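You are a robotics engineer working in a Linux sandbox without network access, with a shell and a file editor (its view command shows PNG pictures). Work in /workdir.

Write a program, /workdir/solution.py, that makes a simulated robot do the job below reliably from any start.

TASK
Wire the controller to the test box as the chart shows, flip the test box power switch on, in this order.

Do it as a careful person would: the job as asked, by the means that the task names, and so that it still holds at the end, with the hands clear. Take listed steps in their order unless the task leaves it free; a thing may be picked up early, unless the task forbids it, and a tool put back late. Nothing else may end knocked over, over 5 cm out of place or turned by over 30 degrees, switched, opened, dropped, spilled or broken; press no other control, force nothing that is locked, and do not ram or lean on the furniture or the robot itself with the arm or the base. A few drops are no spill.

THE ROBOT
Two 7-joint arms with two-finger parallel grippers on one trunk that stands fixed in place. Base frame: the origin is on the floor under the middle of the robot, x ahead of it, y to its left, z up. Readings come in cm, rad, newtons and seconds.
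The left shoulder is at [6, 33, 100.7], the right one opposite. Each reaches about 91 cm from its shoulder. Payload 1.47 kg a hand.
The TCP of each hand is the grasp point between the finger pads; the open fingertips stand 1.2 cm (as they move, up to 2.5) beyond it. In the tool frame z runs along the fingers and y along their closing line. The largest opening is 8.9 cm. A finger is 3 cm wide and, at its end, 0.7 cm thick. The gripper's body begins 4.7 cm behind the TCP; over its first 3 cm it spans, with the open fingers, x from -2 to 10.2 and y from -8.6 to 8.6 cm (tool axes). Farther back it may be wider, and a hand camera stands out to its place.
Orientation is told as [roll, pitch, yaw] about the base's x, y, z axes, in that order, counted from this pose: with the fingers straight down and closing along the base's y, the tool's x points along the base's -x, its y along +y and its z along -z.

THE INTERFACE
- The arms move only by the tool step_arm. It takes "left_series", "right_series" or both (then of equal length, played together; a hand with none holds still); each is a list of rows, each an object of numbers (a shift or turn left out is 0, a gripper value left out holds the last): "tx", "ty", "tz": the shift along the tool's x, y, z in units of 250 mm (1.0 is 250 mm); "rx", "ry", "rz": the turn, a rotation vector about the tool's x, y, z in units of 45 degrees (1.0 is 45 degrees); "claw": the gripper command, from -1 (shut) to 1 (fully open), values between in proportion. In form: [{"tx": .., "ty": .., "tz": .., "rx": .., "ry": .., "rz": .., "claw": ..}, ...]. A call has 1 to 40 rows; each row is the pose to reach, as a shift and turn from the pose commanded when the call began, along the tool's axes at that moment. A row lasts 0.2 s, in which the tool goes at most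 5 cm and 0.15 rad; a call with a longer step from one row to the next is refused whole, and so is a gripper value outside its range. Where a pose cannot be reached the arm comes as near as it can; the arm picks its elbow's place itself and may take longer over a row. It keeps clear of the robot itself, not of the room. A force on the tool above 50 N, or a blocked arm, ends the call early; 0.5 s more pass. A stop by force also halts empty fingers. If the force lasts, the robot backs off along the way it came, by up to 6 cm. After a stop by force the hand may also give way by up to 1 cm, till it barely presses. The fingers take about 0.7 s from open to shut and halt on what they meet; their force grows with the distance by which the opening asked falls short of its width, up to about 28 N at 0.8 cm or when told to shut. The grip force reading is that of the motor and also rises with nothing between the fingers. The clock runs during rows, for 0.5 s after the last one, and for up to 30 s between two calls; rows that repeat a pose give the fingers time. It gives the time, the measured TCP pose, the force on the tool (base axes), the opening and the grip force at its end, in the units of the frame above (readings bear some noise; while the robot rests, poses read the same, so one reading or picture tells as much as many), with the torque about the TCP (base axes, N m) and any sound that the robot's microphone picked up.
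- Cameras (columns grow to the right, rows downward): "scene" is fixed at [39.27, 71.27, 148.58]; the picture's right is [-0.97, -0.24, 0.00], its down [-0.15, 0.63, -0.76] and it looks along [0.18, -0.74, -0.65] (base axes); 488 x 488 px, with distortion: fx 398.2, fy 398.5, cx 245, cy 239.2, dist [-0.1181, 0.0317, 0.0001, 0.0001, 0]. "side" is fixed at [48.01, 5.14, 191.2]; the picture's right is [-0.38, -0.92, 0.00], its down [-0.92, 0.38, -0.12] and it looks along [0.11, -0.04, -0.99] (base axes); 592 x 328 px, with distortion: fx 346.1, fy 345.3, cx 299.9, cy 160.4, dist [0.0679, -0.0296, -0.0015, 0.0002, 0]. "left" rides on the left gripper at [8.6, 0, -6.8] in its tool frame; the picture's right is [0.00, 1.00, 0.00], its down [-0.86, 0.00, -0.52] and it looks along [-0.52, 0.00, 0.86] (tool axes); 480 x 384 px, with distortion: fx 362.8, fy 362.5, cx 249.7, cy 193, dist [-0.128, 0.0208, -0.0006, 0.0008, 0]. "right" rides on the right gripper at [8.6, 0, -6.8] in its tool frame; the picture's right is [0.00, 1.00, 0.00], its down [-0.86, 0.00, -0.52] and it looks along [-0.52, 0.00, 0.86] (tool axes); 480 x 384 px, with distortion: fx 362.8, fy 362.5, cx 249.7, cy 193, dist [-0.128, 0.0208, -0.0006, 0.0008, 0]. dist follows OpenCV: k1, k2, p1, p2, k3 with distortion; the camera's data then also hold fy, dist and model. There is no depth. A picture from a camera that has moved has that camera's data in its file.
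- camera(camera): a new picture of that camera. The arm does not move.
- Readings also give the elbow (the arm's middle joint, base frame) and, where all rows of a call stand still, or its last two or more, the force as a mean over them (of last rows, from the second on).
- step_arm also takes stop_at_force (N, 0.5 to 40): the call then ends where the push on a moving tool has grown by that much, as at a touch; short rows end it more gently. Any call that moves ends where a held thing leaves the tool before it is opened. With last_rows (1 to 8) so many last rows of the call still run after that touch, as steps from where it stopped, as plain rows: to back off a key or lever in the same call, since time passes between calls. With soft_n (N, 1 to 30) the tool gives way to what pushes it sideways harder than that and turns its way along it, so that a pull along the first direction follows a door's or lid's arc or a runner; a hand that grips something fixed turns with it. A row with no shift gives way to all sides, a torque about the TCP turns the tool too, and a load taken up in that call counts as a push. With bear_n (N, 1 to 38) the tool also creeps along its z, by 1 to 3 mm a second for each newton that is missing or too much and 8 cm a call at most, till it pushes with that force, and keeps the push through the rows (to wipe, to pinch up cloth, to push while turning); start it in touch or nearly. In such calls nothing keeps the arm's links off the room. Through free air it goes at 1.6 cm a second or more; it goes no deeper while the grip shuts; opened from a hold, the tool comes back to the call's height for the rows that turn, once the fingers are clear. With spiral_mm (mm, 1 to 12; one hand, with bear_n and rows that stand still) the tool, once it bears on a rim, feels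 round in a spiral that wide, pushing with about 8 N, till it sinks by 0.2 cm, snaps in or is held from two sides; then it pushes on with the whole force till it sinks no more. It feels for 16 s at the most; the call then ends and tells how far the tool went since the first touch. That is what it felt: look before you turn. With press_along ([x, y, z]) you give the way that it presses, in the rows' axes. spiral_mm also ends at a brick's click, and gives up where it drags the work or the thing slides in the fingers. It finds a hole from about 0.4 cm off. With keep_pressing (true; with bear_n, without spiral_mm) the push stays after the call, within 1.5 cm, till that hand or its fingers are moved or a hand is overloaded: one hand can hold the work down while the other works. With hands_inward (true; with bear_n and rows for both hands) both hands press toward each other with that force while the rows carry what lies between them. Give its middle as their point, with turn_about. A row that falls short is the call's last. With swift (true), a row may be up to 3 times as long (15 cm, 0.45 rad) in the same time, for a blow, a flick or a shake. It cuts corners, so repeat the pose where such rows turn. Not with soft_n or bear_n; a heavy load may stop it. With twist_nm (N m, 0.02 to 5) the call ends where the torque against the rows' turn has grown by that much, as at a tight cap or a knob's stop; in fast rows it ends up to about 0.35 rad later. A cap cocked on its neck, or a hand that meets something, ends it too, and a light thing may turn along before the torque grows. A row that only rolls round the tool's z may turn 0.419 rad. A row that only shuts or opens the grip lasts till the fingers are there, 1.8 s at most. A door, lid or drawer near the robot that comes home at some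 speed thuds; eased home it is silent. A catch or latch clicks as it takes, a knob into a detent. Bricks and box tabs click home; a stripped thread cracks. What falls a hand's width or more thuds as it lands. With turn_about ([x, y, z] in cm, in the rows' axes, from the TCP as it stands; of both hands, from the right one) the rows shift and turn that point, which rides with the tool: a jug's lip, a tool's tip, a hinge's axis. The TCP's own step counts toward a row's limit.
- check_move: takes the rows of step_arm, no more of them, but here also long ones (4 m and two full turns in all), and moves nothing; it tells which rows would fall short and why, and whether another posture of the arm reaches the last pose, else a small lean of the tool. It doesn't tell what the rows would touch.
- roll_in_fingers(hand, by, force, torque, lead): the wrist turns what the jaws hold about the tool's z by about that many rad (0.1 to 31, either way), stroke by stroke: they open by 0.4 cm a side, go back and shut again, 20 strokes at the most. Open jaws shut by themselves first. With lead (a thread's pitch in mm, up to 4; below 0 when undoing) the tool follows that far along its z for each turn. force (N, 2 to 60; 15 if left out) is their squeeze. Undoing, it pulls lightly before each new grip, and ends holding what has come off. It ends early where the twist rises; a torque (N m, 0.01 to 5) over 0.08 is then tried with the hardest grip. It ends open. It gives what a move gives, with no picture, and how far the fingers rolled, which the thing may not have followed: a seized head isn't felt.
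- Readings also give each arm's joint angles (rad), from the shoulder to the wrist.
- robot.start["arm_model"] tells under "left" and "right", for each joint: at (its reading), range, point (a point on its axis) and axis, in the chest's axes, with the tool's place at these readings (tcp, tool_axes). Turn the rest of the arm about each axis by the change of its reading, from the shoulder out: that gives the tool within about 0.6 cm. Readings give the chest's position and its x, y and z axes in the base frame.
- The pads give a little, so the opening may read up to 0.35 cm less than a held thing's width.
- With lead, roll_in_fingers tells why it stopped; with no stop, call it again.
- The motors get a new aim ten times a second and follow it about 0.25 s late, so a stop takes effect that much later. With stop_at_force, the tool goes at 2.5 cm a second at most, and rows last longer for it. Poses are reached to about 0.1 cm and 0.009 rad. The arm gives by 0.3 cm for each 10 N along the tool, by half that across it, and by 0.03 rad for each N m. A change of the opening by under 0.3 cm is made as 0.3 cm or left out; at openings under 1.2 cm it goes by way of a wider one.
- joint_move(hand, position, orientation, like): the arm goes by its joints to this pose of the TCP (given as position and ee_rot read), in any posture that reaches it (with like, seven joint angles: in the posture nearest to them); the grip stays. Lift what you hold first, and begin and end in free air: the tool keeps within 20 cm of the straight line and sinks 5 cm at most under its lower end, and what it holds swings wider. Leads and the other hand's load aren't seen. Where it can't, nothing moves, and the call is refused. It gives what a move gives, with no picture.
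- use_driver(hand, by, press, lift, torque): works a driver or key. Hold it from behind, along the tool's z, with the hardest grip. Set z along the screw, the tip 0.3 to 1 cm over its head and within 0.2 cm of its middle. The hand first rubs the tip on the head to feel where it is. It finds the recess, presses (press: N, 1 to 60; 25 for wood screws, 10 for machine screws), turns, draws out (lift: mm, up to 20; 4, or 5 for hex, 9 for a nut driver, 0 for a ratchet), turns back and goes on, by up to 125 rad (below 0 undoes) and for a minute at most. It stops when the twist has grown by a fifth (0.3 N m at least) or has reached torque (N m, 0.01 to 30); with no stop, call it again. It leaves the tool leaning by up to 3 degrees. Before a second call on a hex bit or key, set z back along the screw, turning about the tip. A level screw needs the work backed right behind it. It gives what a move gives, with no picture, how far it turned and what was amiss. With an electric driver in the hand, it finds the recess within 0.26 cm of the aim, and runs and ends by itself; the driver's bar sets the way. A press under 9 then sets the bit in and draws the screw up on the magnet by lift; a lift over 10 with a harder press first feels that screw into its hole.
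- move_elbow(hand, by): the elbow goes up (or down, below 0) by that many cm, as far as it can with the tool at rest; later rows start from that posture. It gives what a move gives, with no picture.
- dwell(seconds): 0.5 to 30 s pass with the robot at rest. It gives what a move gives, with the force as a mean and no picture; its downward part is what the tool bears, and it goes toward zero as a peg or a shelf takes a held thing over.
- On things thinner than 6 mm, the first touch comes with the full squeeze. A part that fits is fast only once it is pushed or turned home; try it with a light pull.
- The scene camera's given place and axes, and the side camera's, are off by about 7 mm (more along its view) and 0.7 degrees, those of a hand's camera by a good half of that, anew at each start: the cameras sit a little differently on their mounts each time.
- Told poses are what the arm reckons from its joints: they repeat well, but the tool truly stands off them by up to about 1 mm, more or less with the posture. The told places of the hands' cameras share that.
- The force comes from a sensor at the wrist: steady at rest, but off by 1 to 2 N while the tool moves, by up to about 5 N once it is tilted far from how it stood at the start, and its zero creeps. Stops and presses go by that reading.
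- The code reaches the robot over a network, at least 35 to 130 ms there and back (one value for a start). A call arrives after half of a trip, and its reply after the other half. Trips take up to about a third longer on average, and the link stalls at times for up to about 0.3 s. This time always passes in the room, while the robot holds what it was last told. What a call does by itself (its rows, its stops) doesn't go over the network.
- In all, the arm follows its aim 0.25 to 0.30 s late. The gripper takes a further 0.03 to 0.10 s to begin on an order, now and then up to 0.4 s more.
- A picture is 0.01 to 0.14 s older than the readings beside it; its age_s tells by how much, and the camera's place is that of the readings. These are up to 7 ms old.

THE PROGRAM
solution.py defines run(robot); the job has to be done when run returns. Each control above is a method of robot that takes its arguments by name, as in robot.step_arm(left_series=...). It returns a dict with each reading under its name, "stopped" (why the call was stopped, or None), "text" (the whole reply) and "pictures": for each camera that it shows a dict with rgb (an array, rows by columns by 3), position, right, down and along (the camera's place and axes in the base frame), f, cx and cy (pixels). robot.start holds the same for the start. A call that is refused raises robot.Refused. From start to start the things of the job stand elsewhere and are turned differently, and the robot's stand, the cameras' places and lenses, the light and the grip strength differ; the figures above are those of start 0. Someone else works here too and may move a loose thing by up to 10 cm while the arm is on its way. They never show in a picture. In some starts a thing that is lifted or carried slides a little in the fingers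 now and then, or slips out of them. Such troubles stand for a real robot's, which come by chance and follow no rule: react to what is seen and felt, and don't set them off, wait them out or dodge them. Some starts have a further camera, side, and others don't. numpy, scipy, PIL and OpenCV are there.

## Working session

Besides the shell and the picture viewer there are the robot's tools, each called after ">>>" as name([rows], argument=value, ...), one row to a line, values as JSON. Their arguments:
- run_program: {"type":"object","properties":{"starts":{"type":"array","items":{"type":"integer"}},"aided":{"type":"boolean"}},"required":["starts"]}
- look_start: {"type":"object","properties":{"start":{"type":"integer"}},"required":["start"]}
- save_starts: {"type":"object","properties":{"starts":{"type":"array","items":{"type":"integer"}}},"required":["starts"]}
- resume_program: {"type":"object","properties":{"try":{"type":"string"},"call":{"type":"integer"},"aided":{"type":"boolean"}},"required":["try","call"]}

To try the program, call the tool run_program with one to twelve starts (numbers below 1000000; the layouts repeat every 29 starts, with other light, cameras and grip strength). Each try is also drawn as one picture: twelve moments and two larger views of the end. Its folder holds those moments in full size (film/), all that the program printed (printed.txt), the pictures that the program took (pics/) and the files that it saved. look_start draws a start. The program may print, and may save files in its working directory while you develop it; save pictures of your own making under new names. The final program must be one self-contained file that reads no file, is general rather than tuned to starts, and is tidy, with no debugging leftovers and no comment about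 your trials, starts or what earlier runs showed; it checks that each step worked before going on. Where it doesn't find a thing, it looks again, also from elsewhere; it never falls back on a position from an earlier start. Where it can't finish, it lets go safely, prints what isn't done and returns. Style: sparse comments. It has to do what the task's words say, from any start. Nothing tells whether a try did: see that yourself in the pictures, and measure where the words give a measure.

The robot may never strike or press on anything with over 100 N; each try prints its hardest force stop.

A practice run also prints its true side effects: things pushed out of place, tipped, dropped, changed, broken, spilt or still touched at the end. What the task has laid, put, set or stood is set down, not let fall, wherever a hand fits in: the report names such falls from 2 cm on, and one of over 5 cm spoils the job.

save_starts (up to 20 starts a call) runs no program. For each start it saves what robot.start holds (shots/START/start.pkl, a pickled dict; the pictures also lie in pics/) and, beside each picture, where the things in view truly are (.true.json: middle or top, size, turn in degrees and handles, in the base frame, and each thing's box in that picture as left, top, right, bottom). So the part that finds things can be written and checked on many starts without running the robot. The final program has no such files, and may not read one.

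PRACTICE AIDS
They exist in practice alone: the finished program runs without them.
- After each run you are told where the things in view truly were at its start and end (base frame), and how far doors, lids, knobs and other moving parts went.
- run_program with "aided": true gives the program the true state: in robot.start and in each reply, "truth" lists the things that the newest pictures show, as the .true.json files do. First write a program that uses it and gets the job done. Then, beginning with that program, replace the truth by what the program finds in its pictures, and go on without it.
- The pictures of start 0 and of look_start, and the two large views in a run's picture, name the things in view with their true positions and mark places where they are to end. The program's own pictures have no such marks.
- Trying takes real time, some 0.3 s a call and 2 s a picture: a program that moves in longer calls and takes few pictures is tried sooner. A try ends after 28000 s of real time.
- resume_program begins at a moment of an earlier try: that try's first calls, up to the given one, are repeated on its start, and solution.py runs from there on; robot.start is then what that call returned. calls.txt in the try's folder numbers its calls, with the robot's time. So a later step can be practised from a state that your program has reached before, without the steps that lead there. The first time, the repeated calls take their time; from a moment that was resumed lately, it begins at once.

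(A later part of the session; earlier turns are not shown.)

```bash
cd /workdir && wc -l src/*.py && cat src/p1_head.py src/p2_see.py
```

```text
   47 src/dev.py
  194 src/p1_head.py
  295 src/p2_see.py
  115 src/p3_arm.py
  467 src/p4_job.py
 1118 total
"""Wire the controller to the test box, like to like, then turn the test box on.

The left hand serves the controller and the right hand the test box.
Lengths are in cm and angles in degrees.
"""
import itertools
from collections import Counter
from contextlib import suppress
from dataclasses import dataclass
from functools import cache

import cv2
import numpy as np
from scipy import ndimage
from scipy.optimize import least_squares, minimize
from scipy.spatial.transform import Rotation

COLOURS = ("red", "black", "yellow", "green", "blue")
SIDE = {"left": 1, "right": -1}
OTHER = {"left": "right", "right": "left"}
UP = np.array([0.0, 0.0, 1.0])
FINGERS_DOWN = np.diag([-1.0, 1.0, -1.0])

# Boxes, in their own frames: origin at the middle socket, x into the box, z up.
BOX_NAME = {"left": "controller", "right": "test box"}
SOCKET_ORDER = {"left": COLOURS, "right": ("yellow", "green", "blue", "red", "black")}
SOCKET_PITCH = 4.2
SOCKET_HEIGHT = 4.5
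RING_RADIUS = 1.07
BOX_FAR_CORNER = {"left": (9.0, 11.6, 4.0), "right": (11.0, 12.0, 4.5)}
KNOB_TOP = np.array([5.5, 4.0, 6.9])

# Plugs, along their axis from the middle of the body.
PIN_TIP, BODY_HALF, TAIL_END = 3.05, 1.55, -2.5
PIN_RADIUS, BODY_RADIUS, TAIL_RADIUS = 0.2, 0.65, 0.28
LEAD_SPAN = 55.0

# The hand, in tool axes.
FULL_OPENING = 8.88
CAMERA = np.array([8.6, 0.0, -6.8])
CAMERA_AXIS = np.array([-0.52, 0.0, 0.86])
UPRIGHT_REACH = 69.5
GIVE_PER_NEWTON = 0.03
ELBOW_OUT = [-1.3, 0.8, 1.75, 1.9, -0.8, 1.5]


class GiveUp(Exception):
    pass


def unit(v):
    v = np.asarray(v, float)
    return v / np.linalg.norm(v, axis=-1, keepdims=True)


def grid(*ranges):
    return np.stack(np.meshgrid(*ranges, indexing="ij"), -1).reshape(-1, len(ranges))


def ramp(x, low, high):
    return np.clip((x - low) / (high - low), 0, 1)


def direction(yaw):
    return np.array([np.cos(np.radians(yaw)), np.sin(np.radians(yaw)), 0.0])


def heading(v):
    return np.degrees(np.arctan2(v[1], v[0]))


def wrapped(angle, near=0.0):
    return near + (angle - near + 180) % 360 - 180


def turned(axis, angle):
    return Rotation.from_rotvec(unit(axis) * np.radians(angle)).as_matrix()


def attitude(yaw, lean=0.0, roll=0.0):
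    """Tool axes; a positive lean swings the fingers away from the camera's side."""
    return Rotation.from_euler("xyz", [roll, -lean, yaw], degrees=True).as_matrix() @ FINGERS_DOWN


def angles_of(axes, near):
    roll, pitch, yaw = Rotation.from_matrix(axes @ FINGERS_DOWN).as_euler("xyz", degrees=True)
    return wrapped(yaw, near), -pitch, roll


class Frame:
    def __init__(self, origin, axes):
        self.origin, self.axes = origin, axes

    def outer(self, local):
        return self.origin + np.asarray(local, float) @ self.axes.T

    def inner(self, points):
        return (np.asarray(points, float) - self.origin) @ self.axes


class Pose(Frame):
    def __init__(self, origin, angles):
        super().__init__(np.array(origin, float), attitude(*angles))
        self.angles = np.array(angles, float)

    @staticmethod
    def placing(local, point, angles):
        """The pose with these angles that puts a point of the tool at a point of the room."""
        return Pose(point - attitude(*angles) @ np.asarray(local, float), angles)

    def shifted(self, by):
        return Pose(self.origin + by, self.angles)


class Box(Frame):
    def __init__(self, hand, middle, yaw):
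        super().__init__(np.array(middle, float), turned(UP, yaw))
        self.hand, self.yaw = hand, yaw
        self.inward = self.axes[:, 0]
        self.bench = self.origin[2] - SOCKET_HEIGHT
        depth, half, top = BOX_FAR_CORNER[hand]
        self.low, self.high = np.array([0, -half, -SOCKET_HEIGHT]), np.array([depth, half, top])

    def socket(self, colour):
        return self.outer([0, (2 - SOCKET_ORDER[self.hand].index(colour)) * SOCKET_PITCH, 0])

    def seated(self, colour, gap=0.0):
        return Plug(colour, self.socket(colour) - (BODY_HALF + gap) * self.inward, self.inward)

    def lane_distance(self, colour, points):
        """Distance from a seated plug, the stiff start of its lead and the space beneath them."""
        x, y, z = np.moveaxis((points - self.socket(colour)) @ self.axes, -1, 0)
        beyond = np.maximum(-x - 6.0, 0)
        radius = np.where(x > -2 * BODY_HALF - 0.3, BODY_RADIUS, TAIL_RADIUS)
        return np.linalg.norm([beyond, y, np.maximum(z, 0)], axis=0) - radius

    def corners(self):
        return self.outer(grid(*zip(self.low, self.high)))

    def distance(self, points):
        excess = np.abs(self.inner(points) - (self.low + self.high) / 2) - (self.high - self.low) / 2
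        return np.linalg.norm(np.maximum(excess, 0), axis=-1) + np.minimum(excess.max(-1), 0)


@dataclass
class Plug:
    colour: str
    middle: np.ndarray
    axis: np.ndarray
    score: float = 0.0

    def at(self, along):
        return self.middle + np.multiply.outer(along, self.axis)

    def within(self, frame):
        return Plug(self.colour, frame.inner(self.middle), self.axis @ frame.axes)

    def tipping(self):
        """For a held plug, the tool's lean in radians at which it lies level."""
        return np.arctan2(self.axis[2], -self.axis[0])

    def distance(self, points):
        along = np.clip((points - self.middle) @ self.axis, -BODY_HALF, BODY_HALF)
        return np.linalg.norm(points - self.at(along), axis=-1) - BODY_RADIUS


def finger_reach(opening):
    return 2.5 - 1.3 * (max(opening - 1.5, 0) / 7.4) ** 2


def finger_corners(opening, sign):
    tip, inner = finger_reach(opening), opening / 2
    profile = [(inner, tip), (inner + 0.7, tip), (inner + 1.4, tip - 1.15),
               (inner + 1.8, tip - 4.4), (inner, tip - 4.4)]
    return np.array([(x, sign * y, z) for x in (-1.5, 1.5) for y, z in profile])


@cache
def gripper_points(opening):
    """Points on the outside of the fingers, links, housing and camera, in tool axes."""
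    tip, inner = finger_reach(opening), opening / 2
    outlines = [(1.5, [(inner, tip), (inner + 0.7, tip), (inner + 1.4, tip - 1.15), (inner + 1.8, tip - 4.4)]),
                (0.8, [(inner + 1.8, tip - 3.6), (inner + 5.2, tip - 6.5), (inner + 4.8, tip - 8.0)])]
    parts = []
    for half, line in outlines:
        line = np.concatenate([np.linspace(a, b, 5) for a, b in zip(line, line[1:])])
        parts += [np.c_[np.full(len(line), x), sign * line[:, 0], line[:, 1]]
                  for x in np.linspace(-half, half, 5) for sign in (-1, 1)]
    parts.append(grid([-2.4, 0, 2.4], np.linspace(-5.3, 5.3, 7), [-4.7, -6, -7.5]))
    parts.append(grid([-5.8, -4.5], [-2.5, 0, 2.5], [-8.2]))
    parts.append(grid([7, 8.6, 10.3], [-1.6, 1.6], [-4.7, -6.5]))
    return np.concatenate(parts)


def colour_maps(rgb):
    """How much each pixel looks like each material, judged against the bench's green."""
    smooth = cv2.GaussianBlur(rgb.astype(np.float32), (0, 0), 0.8)
    log = np.log(smooth + 8)
    warm, cool = log[..., 0] - log[..., 1], log[..., 2] - log[..., 1]
    bench = (warm < -0.15) & (warm + cool < -0.4) & (smooth[..., 1] > 45)
    log = log - np.median(log[bench] if bench.sum() > 500 else log.reshape(-1, 3), axis=0)
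    warm, cool, light = log[..., 0] - log[..., 1], log[..., 2] - log[..., 1], log[..., 1]
    maps = {"red": ramp(warm + 0.5 * np.minimum(cool, 0), 0.6, 1.05) * ramp(cool, -0.45, -0.2),
            "yellow": ramp(-cool, 0.15, 0.55) * ramp(warm, 0.1, 0.35),
            "blue": ramp(cool - 0.45 * np.maximum(warm, 0), 0.2, 0.55),
            "green": ramp(-(warm + cool) / 2, 0.07, 0.24) * ramp(-warm, -0.05, 0.08),
            "brass": ramp(warm - cool, 0.3, 0.8) * ramp(warm, 0.1, 0.35) * ramp(-cool, -0.05, 0.2)}
    grey = ramp(warm + cool, 0.2, 0.42) * (1 - np.max([maps[c] for c in maps], axis=0))
    maps["black"] = grey * ramp(-light, 0.3, 0.62)
    maps["pale"] = ramp(warm + cool, 0.35, 0.5) * (grey - maps["black"])
    maps["bench"] = np.float32(bench) * (1 - np.max([maps[c] for c in maps], axis=0))
    maps["whiteness"] = smooth.min(-1)
    return maps


class View:
    def __init__(self, picture, mount):
        axes = np.array([picture["right"], picture["down"], picture["along"]], float).T
        self.told = Frame(np.array(picture["position"], float), Rotation.from_matrix(axes).as_matrix())
        self.focal = np.array([picture["f"], picture.get("fy", picture["f"])])
        self.centre = np.array([picture["cx"], picture["cy"]])
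        self.dist = np.array(picture.get("dist", np.zeros(5)), float)
        self.maps = colour_maps(picture["rgb"])
        self.seen = np.ones(picture["rgb"].shape[:2], np.float32)
        self.remount(mount)

    def remount(self, mount):
        """Correct the told place by a shift and a turn in the camera's own axes."""
        self.eye = Frame(self.told.outer(mount[:3]), self.told.axes @ Rotation.from_rotvec(mount[3:]).as_matrix())

    def project(self, points):
        local = self.eye.inner(points)
        x, y = (np.clip(local[..., i] / np.maximum(local[..., 2], 0.1), -1.1, 1.1) for i in (0, 1))
        k1, k2, p1, p2, k3 = self.dist
        r = x * x + y * y
        gain = 1 + r * (k1 + r * (k2 + r * k3))
        return np.stack([x * gain + 2 * p1 * x * y + p2 * (r + 2 * x * x),
                         y * gain + 2 * p2 * x * y + p1 * (r + 2 * y * y)], -1) * self.focal + self.centre

    def on_level(self, pixels, height):
        flat = (np.reshape(pixels, (-1, 1, 2)) - self.centre) / self.focal
        flat = cv2.undistortPoints(flat, np.eye(3), self.dist).reshape(-1, 2)
        rays = np.c_[flat, np.ones(len(flat))] @ self.eye.axes.T
        return self.eye.origin + rays * (height - self.eye.origin[2]) / np.minimum(rays[:, 2:], -1e-3)

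    def sample(self, image, points):
        pixels = self.project(points)
        image = self.maps[image] if isinstance(image, str) else image
        return ndimage.map_coordinates(image, [pixels[..., 1], pixels[..., 0]], order=1)

    def keep(self, mask):
        self.seen = self.seen * mask
        for name in COLOURS + ("brass", "pale", "bench"):
            self.maps[name] = self.maps[name] * mask

    def hide(self, points, margin=3):
        """Blank out whatever lies within the outline of these points."""
        hull = cv2.convexHull(np.round(self.project(points)).astype(np.int32))
        mask = cv2.fillConvexPoly(np.ones_like(self.seen), hull, 0)
        self.keep(cv2.polylines(mask, [hull], True, 0, 2 * margin + 1))

    def keep_to_bench(self):
        patches = cv2.findNonZero(cv2.erode(np.uint8(self.maps["bench"] > 0.6), np.ones((5, 5), np.uint8)))
        if patches is not None:
            self.keep(cv2.fillConvexPoly(np.zeros_like(self.seen), cv2.convexHull(patches), 1))

    def others(self, colour):
        return np.max([self.maps[c] for c in COLOURS if c != colour], axis=0)


def ring_candidates(view, colour):
    labels, count = ndimage.label(view.maps[colour] > 0.5)
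    found = []
    for index, window in enumerate(ndimage.find_objects(labels), 1):
        window = tuple(slice(max(s.start - 5, 0), s.stop + 5) for s in window)
        blob = ndimage.binary_fill_holes(labels[window] == index)
        rim = ndimage.binary_dilation(blob, iterations=4) & ~ndimage.binary_dilation(blob, iterations=2)
        if 20 < blob.sum() < 3000 and rim.any() and view.maps["pale"][window][rim].mean() > 0.45:
            row, column = ndimage.center_of_mass(blob)
            found.append((column + window[1].start, row + window[0].start))
    return np.reshape(found, (-1, 2))


def find_box(view, hand):
    """The best level row of rings in this box's colour order, or None."""
    rings = [ring_candidates(view, colour) for colour in SOCKET_ORDER[hand]]
    eye, best = view.eye.origin, None
    for i, j in ((0, 4), (0, 3), (1, 4)):
        for pair in itertools.product(rings[i], rings[j]):
            a, b = view.on_level(np.array(pair), eye[2] - 1) - eye
            scale = (j - i) * SOCKET_PITCH / max(np.linalg.norm(a - b), 1e-6)
            box = Box(hand, eye + scale * (a + (b - a) * (2 - i) / (j - i)), heading(a - b) - 90)
            pixels = view.project([box.socket(colour) for colour in SOCKET_ORDER[hand]])
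            slack = 0.13 * np.linalg.norm(pixels[1] - pixels[2])
            hits = sum(len(r) > 0 and np.linalg.norm(r - p, axis=1).min() < slack for r, p in zip(rings, pixels))
            near = np.linalg.norm(box.origin[:2])
            if hits >= 4 and near < 90 and box.inner(eye)[0] < 0 and (best is None or (-hits, near) < best[0]):
                best = (-hits, near), box


def measure_rings(view, box, search):
    """The pixel at the middle of each socket ring that is in full view."""
    step = 0.05
    offsets = np.arange(-28, 29) * step
    radius = np.hypot(*np.meshgrid(offsets, offsets))
    inside = ramp(0.14 - np.abs(radius - RING_RADIUS + 0.14), 0, 0.07)
    outside = ramp(0.14 - np.abs(radius - RING_RADIUS - 0.14), 0, 0.07)
    inside, outside = (np.float32(k / k.sum()) for k in (inside, outside))
    span = np.arange(-28 - int(search / step), 29 + int(search / step)) * step
    patch = grid([0], span, span).reshape(len(span), len(span), 3) @ box.axes.T
    found = {}
    for colour in SOCKET_ORDER[box.hand]:
        points = box.socket(colour) + patch

        def response(image, kernel):
            return cv2.matchTemplate(view.sample(image, points), kernel, cv2.TM_CCORR)

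        likeness = response(colour, inside) + response("pale", outside)
        contrast = response("whiteness", outside - inside) * (likeness > likeness.max() - 0.35)
        i, j = np.unravel_index(contrast.argmax(), contrast.shape)
        if not (0 < i < len(contrast) - 1 and 0 < j < len(contrast) - 1):
            continue
        if response(colour, inside)[i, j] < 0.45 or response(view.seen, outside)[i, j] < 0.999:
            continue
        fine = [0.5 * (a - c) / (a - 2 * b + c) for a, b, c in (contrast[i - 1:i + 2, j], contrast[i, j - 1:j + 2])]
        found[colour] = view.project(points[i + 28, j + 28] + box.axes[:, 1:] @ fine * step)
    return found


def adjust(sightings, box, mount):
    """Fit the box's place and the camera's mounting error to all rings seen so far."""
    spread = np.array([0.35, 0.35, 0.45, 0.008, 0.008, 0.008])

    def residuals(x):
        trial, errors = Box(box.hand, x[6:9], x[9]), [x[:6] / spread]
        for view, rings in sightings:
            view.remount(x[:6])
            errors += [(view.project(trial.socket(c)) - pixel) / 0.7 for c, pixel in rings.items()]
        return np.concatenate(errors)

    fit = least_squares(residuals, np.r_[mount, box.origin, box.yaw], loss="soft_l1", f_scale=2.0,
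                        x_scale=np.r_[spread, 1, 1, 1, 1])
    return Box(box.hand, fit.x[6:9], fit.x[9]), fit.x[:6]


class Outline:
    """Pairs of points just inside and just outside a plug's outline, as seen from a camera."""

    def __init__(self, flanks=True, front=True):
        arc = np.radians(np.linspace(-70, 70, 8) if flanks else np.linspace(-50, 50, 7))
        rows = [(-BODY_HALF + 0.04, BODY_RADIUS, np.pi - a, 0, 1.3) for a in arc if abs(a) > 0.5]
        for side in (-np.pi / 2, np.pi / 2):
            rows += [(s, TAIL_RADIUS, side, 0, 1.0) for s in (TAIL_END + 0.1, TAIL_END + 0.4)]
            if flanks:
                rows += [(s, BODY_RADIUS, side, 0, 1.0) for s in np.linspace(-1.3, 1.3 if front else 0, 8)]
            if front:
                rows += [(PIN_TIP - s, PIN_RADIUS, side, 1, 1.0) for s in (0.2, 0.4, 0.6)]
        if front:
            rows += [(PIN_TIP - 0.15, PIN_RADIUS, a, 1, 2.0) for a in (-0.4, 0, 0.4)]
            rows += [(BODY_HALF - 0.08, BODY_RADIUS, a, 0, 1.3) for a in arc if abs(a) > 0.4]
        self.along, self.radius, self.angle, pin, weight = np.array(rows).T
        self.pin, self.weight = pin > 0, weight / weight.sum()

    def pairs(self, view, middle, axis, pixels):
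        middle, axis = middle[..., None, :], axis[..., None, :]
        centres = middle + self.along[:, None] * axis
        sight = centres - view.eye.origin
        gap = pixels * np.linalg.norm(sight, axis=-1, keepdims=True) / view.focal[0]
        sight = unit(sight)
        across = unit(np.cross(axis, sight))
        ahead = np.cross(sight, across)
        oblique = np.abs(np.sum(axis * sight, -1, keepdims=True))
        sin, cos = np.sin(self.angle)[:, None], np.cos(self.angle)[:, None]
        edge = centres + self.radius[:, None] * (sin * across + cos * oblique * ahead)
        normal = unit(sin * (oblique + 0.05) * across + cos * ahead)
        return edge - normal * np.minimum(gap, 0.8 * self.radius[:, None]), edge + normal * gap

    def contrast(self, view, colour, middle, axis, pixels=1.5):
        inner, outer = self.pairs(view, middle, axis, pixels)
        total = 0.0
        for name, part in ((colour, ~self.pin), ("brass", self.pin)):
            step = view.sample(name, inner[..., part, :]) - view.sample(name, outer[..., part, :])
            total = total + step @ self.weight[part]
        return total


LYING, HELD, SEATED = Outline(), Outline(flanks=False), Outline(front=False)


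def polish(cost, start, steps):
    simplex = np.vstack([start, start + np.diag(steps)])
    return minimize(cost, start, method="Nelder-Mead",
                    options={"initial_simplex": simplex, "xatol": 5e-3, "fatol": 1e-4, "maxfev": 250}).x


def plug_likeness(view, colour, middle, axis):
    """A plug has a sharp outline, is wider than both its ends, and has a lead at one end only."""
    aside = np.cross(UP, axis)

    def strip(name, start, stop, half):
        spots = grid(np.linspace(start, stop, 3), np.linspace(-half, half, 9))
        points = middle[..., None, :] + spots[:, :1] * axis[..., None, :] + spots[:, 1:] * aside[..., None, :]
        return view.sample(name, points).reshape(*points.shape[:-2], 3, 9).mean(-2)

    def width(start, stop):
        return 1.8 * strip(colour, start, stop, 0.8).mean(-1)

    body = np.minimum(width(-1.1, -0.3), width(0.3, 1.1))
    shoulders = body - np.maximum(width(2.2, 2.9), width(-2.4, -3.2))
    lead = strip(colour, -3.7, -4.5, 0.7).max(-1) - strip(colour, 3.8, 4.6, 0.7).max(-1)
    pin = strip("brass", 2.2, 2.8, 0.3).max(-1)
    shape = 0.6 * LYING.contrast(view, colour, middle, axis, 2.0) + 0.25 * ramp(body, 0.5, 1.2)
    return (shape + 0.12 * pin + 0.15 * lead) * (0.3 + 0.7 * ramp(shoulders, 0.05, 0.45))


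def find_plugs(view, colour, bench, around, radius):
    """Plugs of one colour that lie on the bench near a point, the clearest first."""
    step, height = 0.12, bench + BODY_RADIUS
    span = np.arange(-radius, radius, step)
    points = grid(around[0] + span, around[1] + span, [height]).reshape(len(span), len(span), 3)
    thick = cv2.GaussianBlur(view.sample(colour, points), (0, 0), 0.42 / step)
    thick[thick < ndimage.maximum_filter(thick, int(2.5 / step))] = 0
    trials = grid(np.linspace(-1.2, 1.2, 9), [-0.15, 0.15], np.radians(np.arange(0, 360, 8)))
    axes = np.c_[np.cos(trials[:, 2]), np.sin(trials[:, 2]), np.zeros(len(trials))]
    shifts = trials[:, :1] * axes + trials[:, 1:2] * np.cross(UP, axes)

    def placed(x):
        return np.array([x[0], x[1], height]), np.array([np.cos(x[2]), np.sin(x[2]), 0])

    plugs = []
    for _ in range(8):
        peak = np.unravel_index(thick.argmax(), thick.shape)
        if thick[peak] < 0.42:
            break
        thick[np.linalg.norm(points - points[peak], axis=-1) < 1.5] = 0
        scores = plug_likeness(view, colour, points[peak] + shifts, axes)
        if scores.max() < 0.3:
            continue
        x = np.r_[(points[peak] + shifts[scores.argmax()])[:2], trials[scores.argmax(), 2]]
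        for pixels in (2.5, 1.3):
            x = polish(lambda x: -LYING.contrast(view, colour, *placed(x), pixels), x, [0.12, 0.12, 0.06])
        plugs.append(Plug(colour, *placed(x), float(plug_likeness(view, colour, *placed(x)))))
    kept = []
    for plug in sorted(plugs, key=lambda p: -p.score):
        if plug.score > 0.42 and all(np.linalg.norm(plug.middle - p.middle) > 3 for p in kept):
            kept.append(plug)
    return kept


def find_held(view, tool, expected):
    """Where a plug sits between the fingers, in tool axes; it can slide and tip only in their plane."""
    rest = np.r_[expected.middle[0], 0, expected.middle[2], expected.tipping(), 0]

    def placed(x):
        return x[..., :3], np.stack([-np.cos(x[..., 3]), x[..., 4], np.sin(x[..., 3])], -1)

    def merit(x, pixels):
        middle, axis = placed(x)
        change = ((x - rest) / [0.2, 0.2, 0.1, 0.12, 0.02]) ** 2
        doubt = 0.02 * change[..., [1, 4]].sum(-1) + 0.08 * np.log1p(change[..., [0, 2, 3]].sum(-1))
        return HELD.contrast(view, expected.colour, tool.outer(middle), axis @ tool.axes.T, pixels) - doubt

    x = rest + grid(np.arange(-1.6, 1.61, 0.1), [-0.08, 0.08], [-0.5, -0.25, 0, 0.2], np.arange(-8, 9) * 0.05, [0])
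    x = x[merit(x, 4.0).argmax()]
    for pixels in (3.0, 1.5):
        x = polish(lambda x: -merit(x, pixels), x, [0.08, 0.05, 0.08, 0.03, 0.01])
    return Plug(expected.colour, *placed(x), float(merit(x, 2.5)))


def find_seated(view, box, colour):
    """How clearly a plug shows in its socket, and how far it stands out of it."""
    trials = grid(np.arange(-0.4, 1.7, 0.05), [-0.15, -0.05, 0.05, 0.15], [-0.06, 0, 0.06])
    axes = unit(box.inward + trials[:, 2:] * box.axes[:, 1])
    middles = box.socket(colour) + trials[:, 1:2] * box.axes[:, 1] - (BODY_HALF + trials[:, :1]) * axes
    scores = SEATED.contrast(view, colour, middles, axes, 2.5)
    sheen = 0.2 if colour == "black" else 0  # the lit end of a black plug passes for grey
    return float(scores.max()), float(trials[scores > scores.max() - 0.02, 0].mean() + sheen)


def find_pointer(view, box):
    """The heading of the knob's white stripe in the box's frame, or None."""
    trials = grid(np.arange(-90, 91, 2), np.arange(-0.3, 0.31, 0.06))
    along = np.array([direction(yaw) for yaw in trials[:, 0]])[:, None]
    across = np.cross(UP, along)
    stripe = KNOB_TOP + along * np.linspace(0.4, 1.3, 7)[:, None] + across * trials[:, 1, None, None]
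    left, middle, right = (view.sample("red", box.outer(stripe + a * across)) for a in (-0.27, 0, 0.27))
    scores = (np.minimum(left, right) - middle).mean(-1)
    return float(trials[scores > scores.max() - 0.03, 0].mean()) if scores.max() > 0.35 else None
```

```bash
cd /workdir && cat src/p3_arm.py
```

```text
class Arm:
    def __init__(self, robot, hand):
        self.robot, self.hand, self.side = robot, hand, SIDE[hand]
        self.middle_yaw = 135 * self.side
        self.shoulder = np.array(robot.start["chest position"]) + [6, 33 * self.side, 0]
        self.mount = np.zeros(6)
        self.held = None
        self.read(robot.start)
        self.aim = self.tool

    def read(self, reply):
        roll, pitch, yaw = np.degrees(reply[f"{self.hand}_ee_rot"])
        self.tool = Pose(reply[f"{self.hand}_position"], (wrapped(yaw, self.middle_yaw), -pitch, roll))
        self.opening = reply[f"{self.hand}_opening"]
        self.joints = reply[f"{self.hand}_joint angles"]

    def play(self, rows, **options):
        reply = self.robot.step_arm(**{f"{self.hand}_series": rows}, **options)
        self.read(reply)
        #> log_call(self, reply, options)
        return reply

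    def row(self, pose):
        shift = self.aim.inner(pose.origin) / 25
        turn = Rotation.from_matrix(self.aim.axes.T @ pose.axes).as_rotvec(degrees=True) / 45
        return dict(zip(("tx", "ty", "tz", "rx", "ry", "rz"), map(float, (*shift, *turn))))

    def path(self, goals, step, turn=7.0):
        poses = [self.aim]
        for goal in goals:
            start = poses[-1]
            shift, change = goal.origin - start.origin, goal.angles - start.angles
            count = int(max(np.linalg.norm(shift) / step, np.abs(change).sum() / turn)) + 1
            poses += [Pose(start.origin + shift * k / count, start.angles + change * k / count)
                      for k in range(1, count + 1)]
        return poses[1:]

    def move(self, *goals, step=3.5, turn=7.0, opening=None, **options):
        """Go through these poses; False if the hand was stopped or fell short."""
        poses = self.path(goals, step, turn)
        claw = {} if opening is None else {"claw": self.claw(opening)}
        while poses:
            count = sum(abs(pose.angles[0] - self.aim.angles[0]) < 150 for pose in poses[:39])
            part, poses = poses[:count], poses[count:]
            end = part[-1]
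            reply = self.play([{**self.row(pose), **claw} for pose in part + [end]], **options)
            miss, twist = self.tool.origin - end.origin, wrapped(self.tool.angles - end.angles)
            if reply["stopped"] or np.linalg.norm(miss) > 0.5 or np.abs(twist).max() > 4:
                #> log("   SHORT", miss, twist, str(reply["stopped"])[:100])
                self.aim = self.tool
                return False
            self.aim = Pose(end.origin + 0.3 * miss, end.angles + 0.3 * twist)
        return True

    def rise(self, height, **options):
        return self.move(self.aim.shifted(height * UP), step=1.5, **options)

    def turn_to(self, angles):
        """Turn in free air and swing the elbow out; with it in, the joints end short of the outer sockets."""
        self.move(Pose(self.aim.origin, angles))
        if self.joints[0] < -0.3 and self.joints[1] > 0.55:
            return
        yaw, lean, roll = self.aim.angles
        with suppress(self.robot.Refused):
            self.read(self.robot.joint_move(hand=self.hand, position=self.aim.origin.tolist(),
                                            orientation=np.radians([roll, -lean, wrapped(yaw)]).tolist(),
                                            like=ELBOW_OUT + [self.joints[6]]))
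            #> log("   JOINT_MOVE", self.hand, self.tool.origin - self.aim.origin, self.tool.angles - self.aim.angles, self.joints)
            self.aim = self.tool

    def can_reach(self, pose):
        rows = [self.row(p) for p in self.path([pose], 15, 30)]
        reply = self.robot.check_move(**{f"{self.hand}_series": rows})
        #> log("check", pose.origin, pose.angles, reply["text"][:200])
        return "fall short" not in reply["text"]

    @staticmethod
    def claw(opening):
        return float(np.clip(2 * opening / FULL_OPENING - 1, -1, 1))

    def grip(self, opening):
        self.play([{"claw": self.claw(opening)}])

    def press(self, point, way, rows, **options):
        """Bear with a point of the tool along a direction, then ease off; whether something snapped."""
        reply = self.play([{}] * rows, press_along=(way @ self.aim.axes).tolist(), turn_about=point.tolist(), **options)
        self.aim = self.tool
        if not reply["stopped"]:
            push = max(-way @ reply[f"{self.hand}_contact_force"], 0)
            self.play([self.row(self.aim.shifted(-GIVE_PER_NEWTON * push * way))] * 3)
            self.aim = self.tool
        return "snap" in str(reply.get("heard", ""))

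    def look(self):
        reply = self.robot.camera(camera=self.hand)
        #> log_picture(self, reply)
        return View(reply["pictures"][self.hand], self.mount)

    def look_past_fingers(self):
        view = self.look()
        for sign in (-1, 1):
            view.hide(self.tool.outer(finger_corners(self.opening, sign)), 6)
        return view

    def look_at(self, target, distance, angles):
        yaw, lean, roll = angles
        pose = Pose.placing(CAMERA + distance * CAMERA_AXIS, target, (self.side * yaw, lean, self.side * roll))
        self.move(pose, opening=FULL_OPENING)
        return self.look_past_fingers()

    def stretch(self, point):
        """How far a point lies beyond what the hand reaches upright."""
        return np.linalg.norm((point - self.shoulder)[:2]) - UPRIGHT_REACH
```

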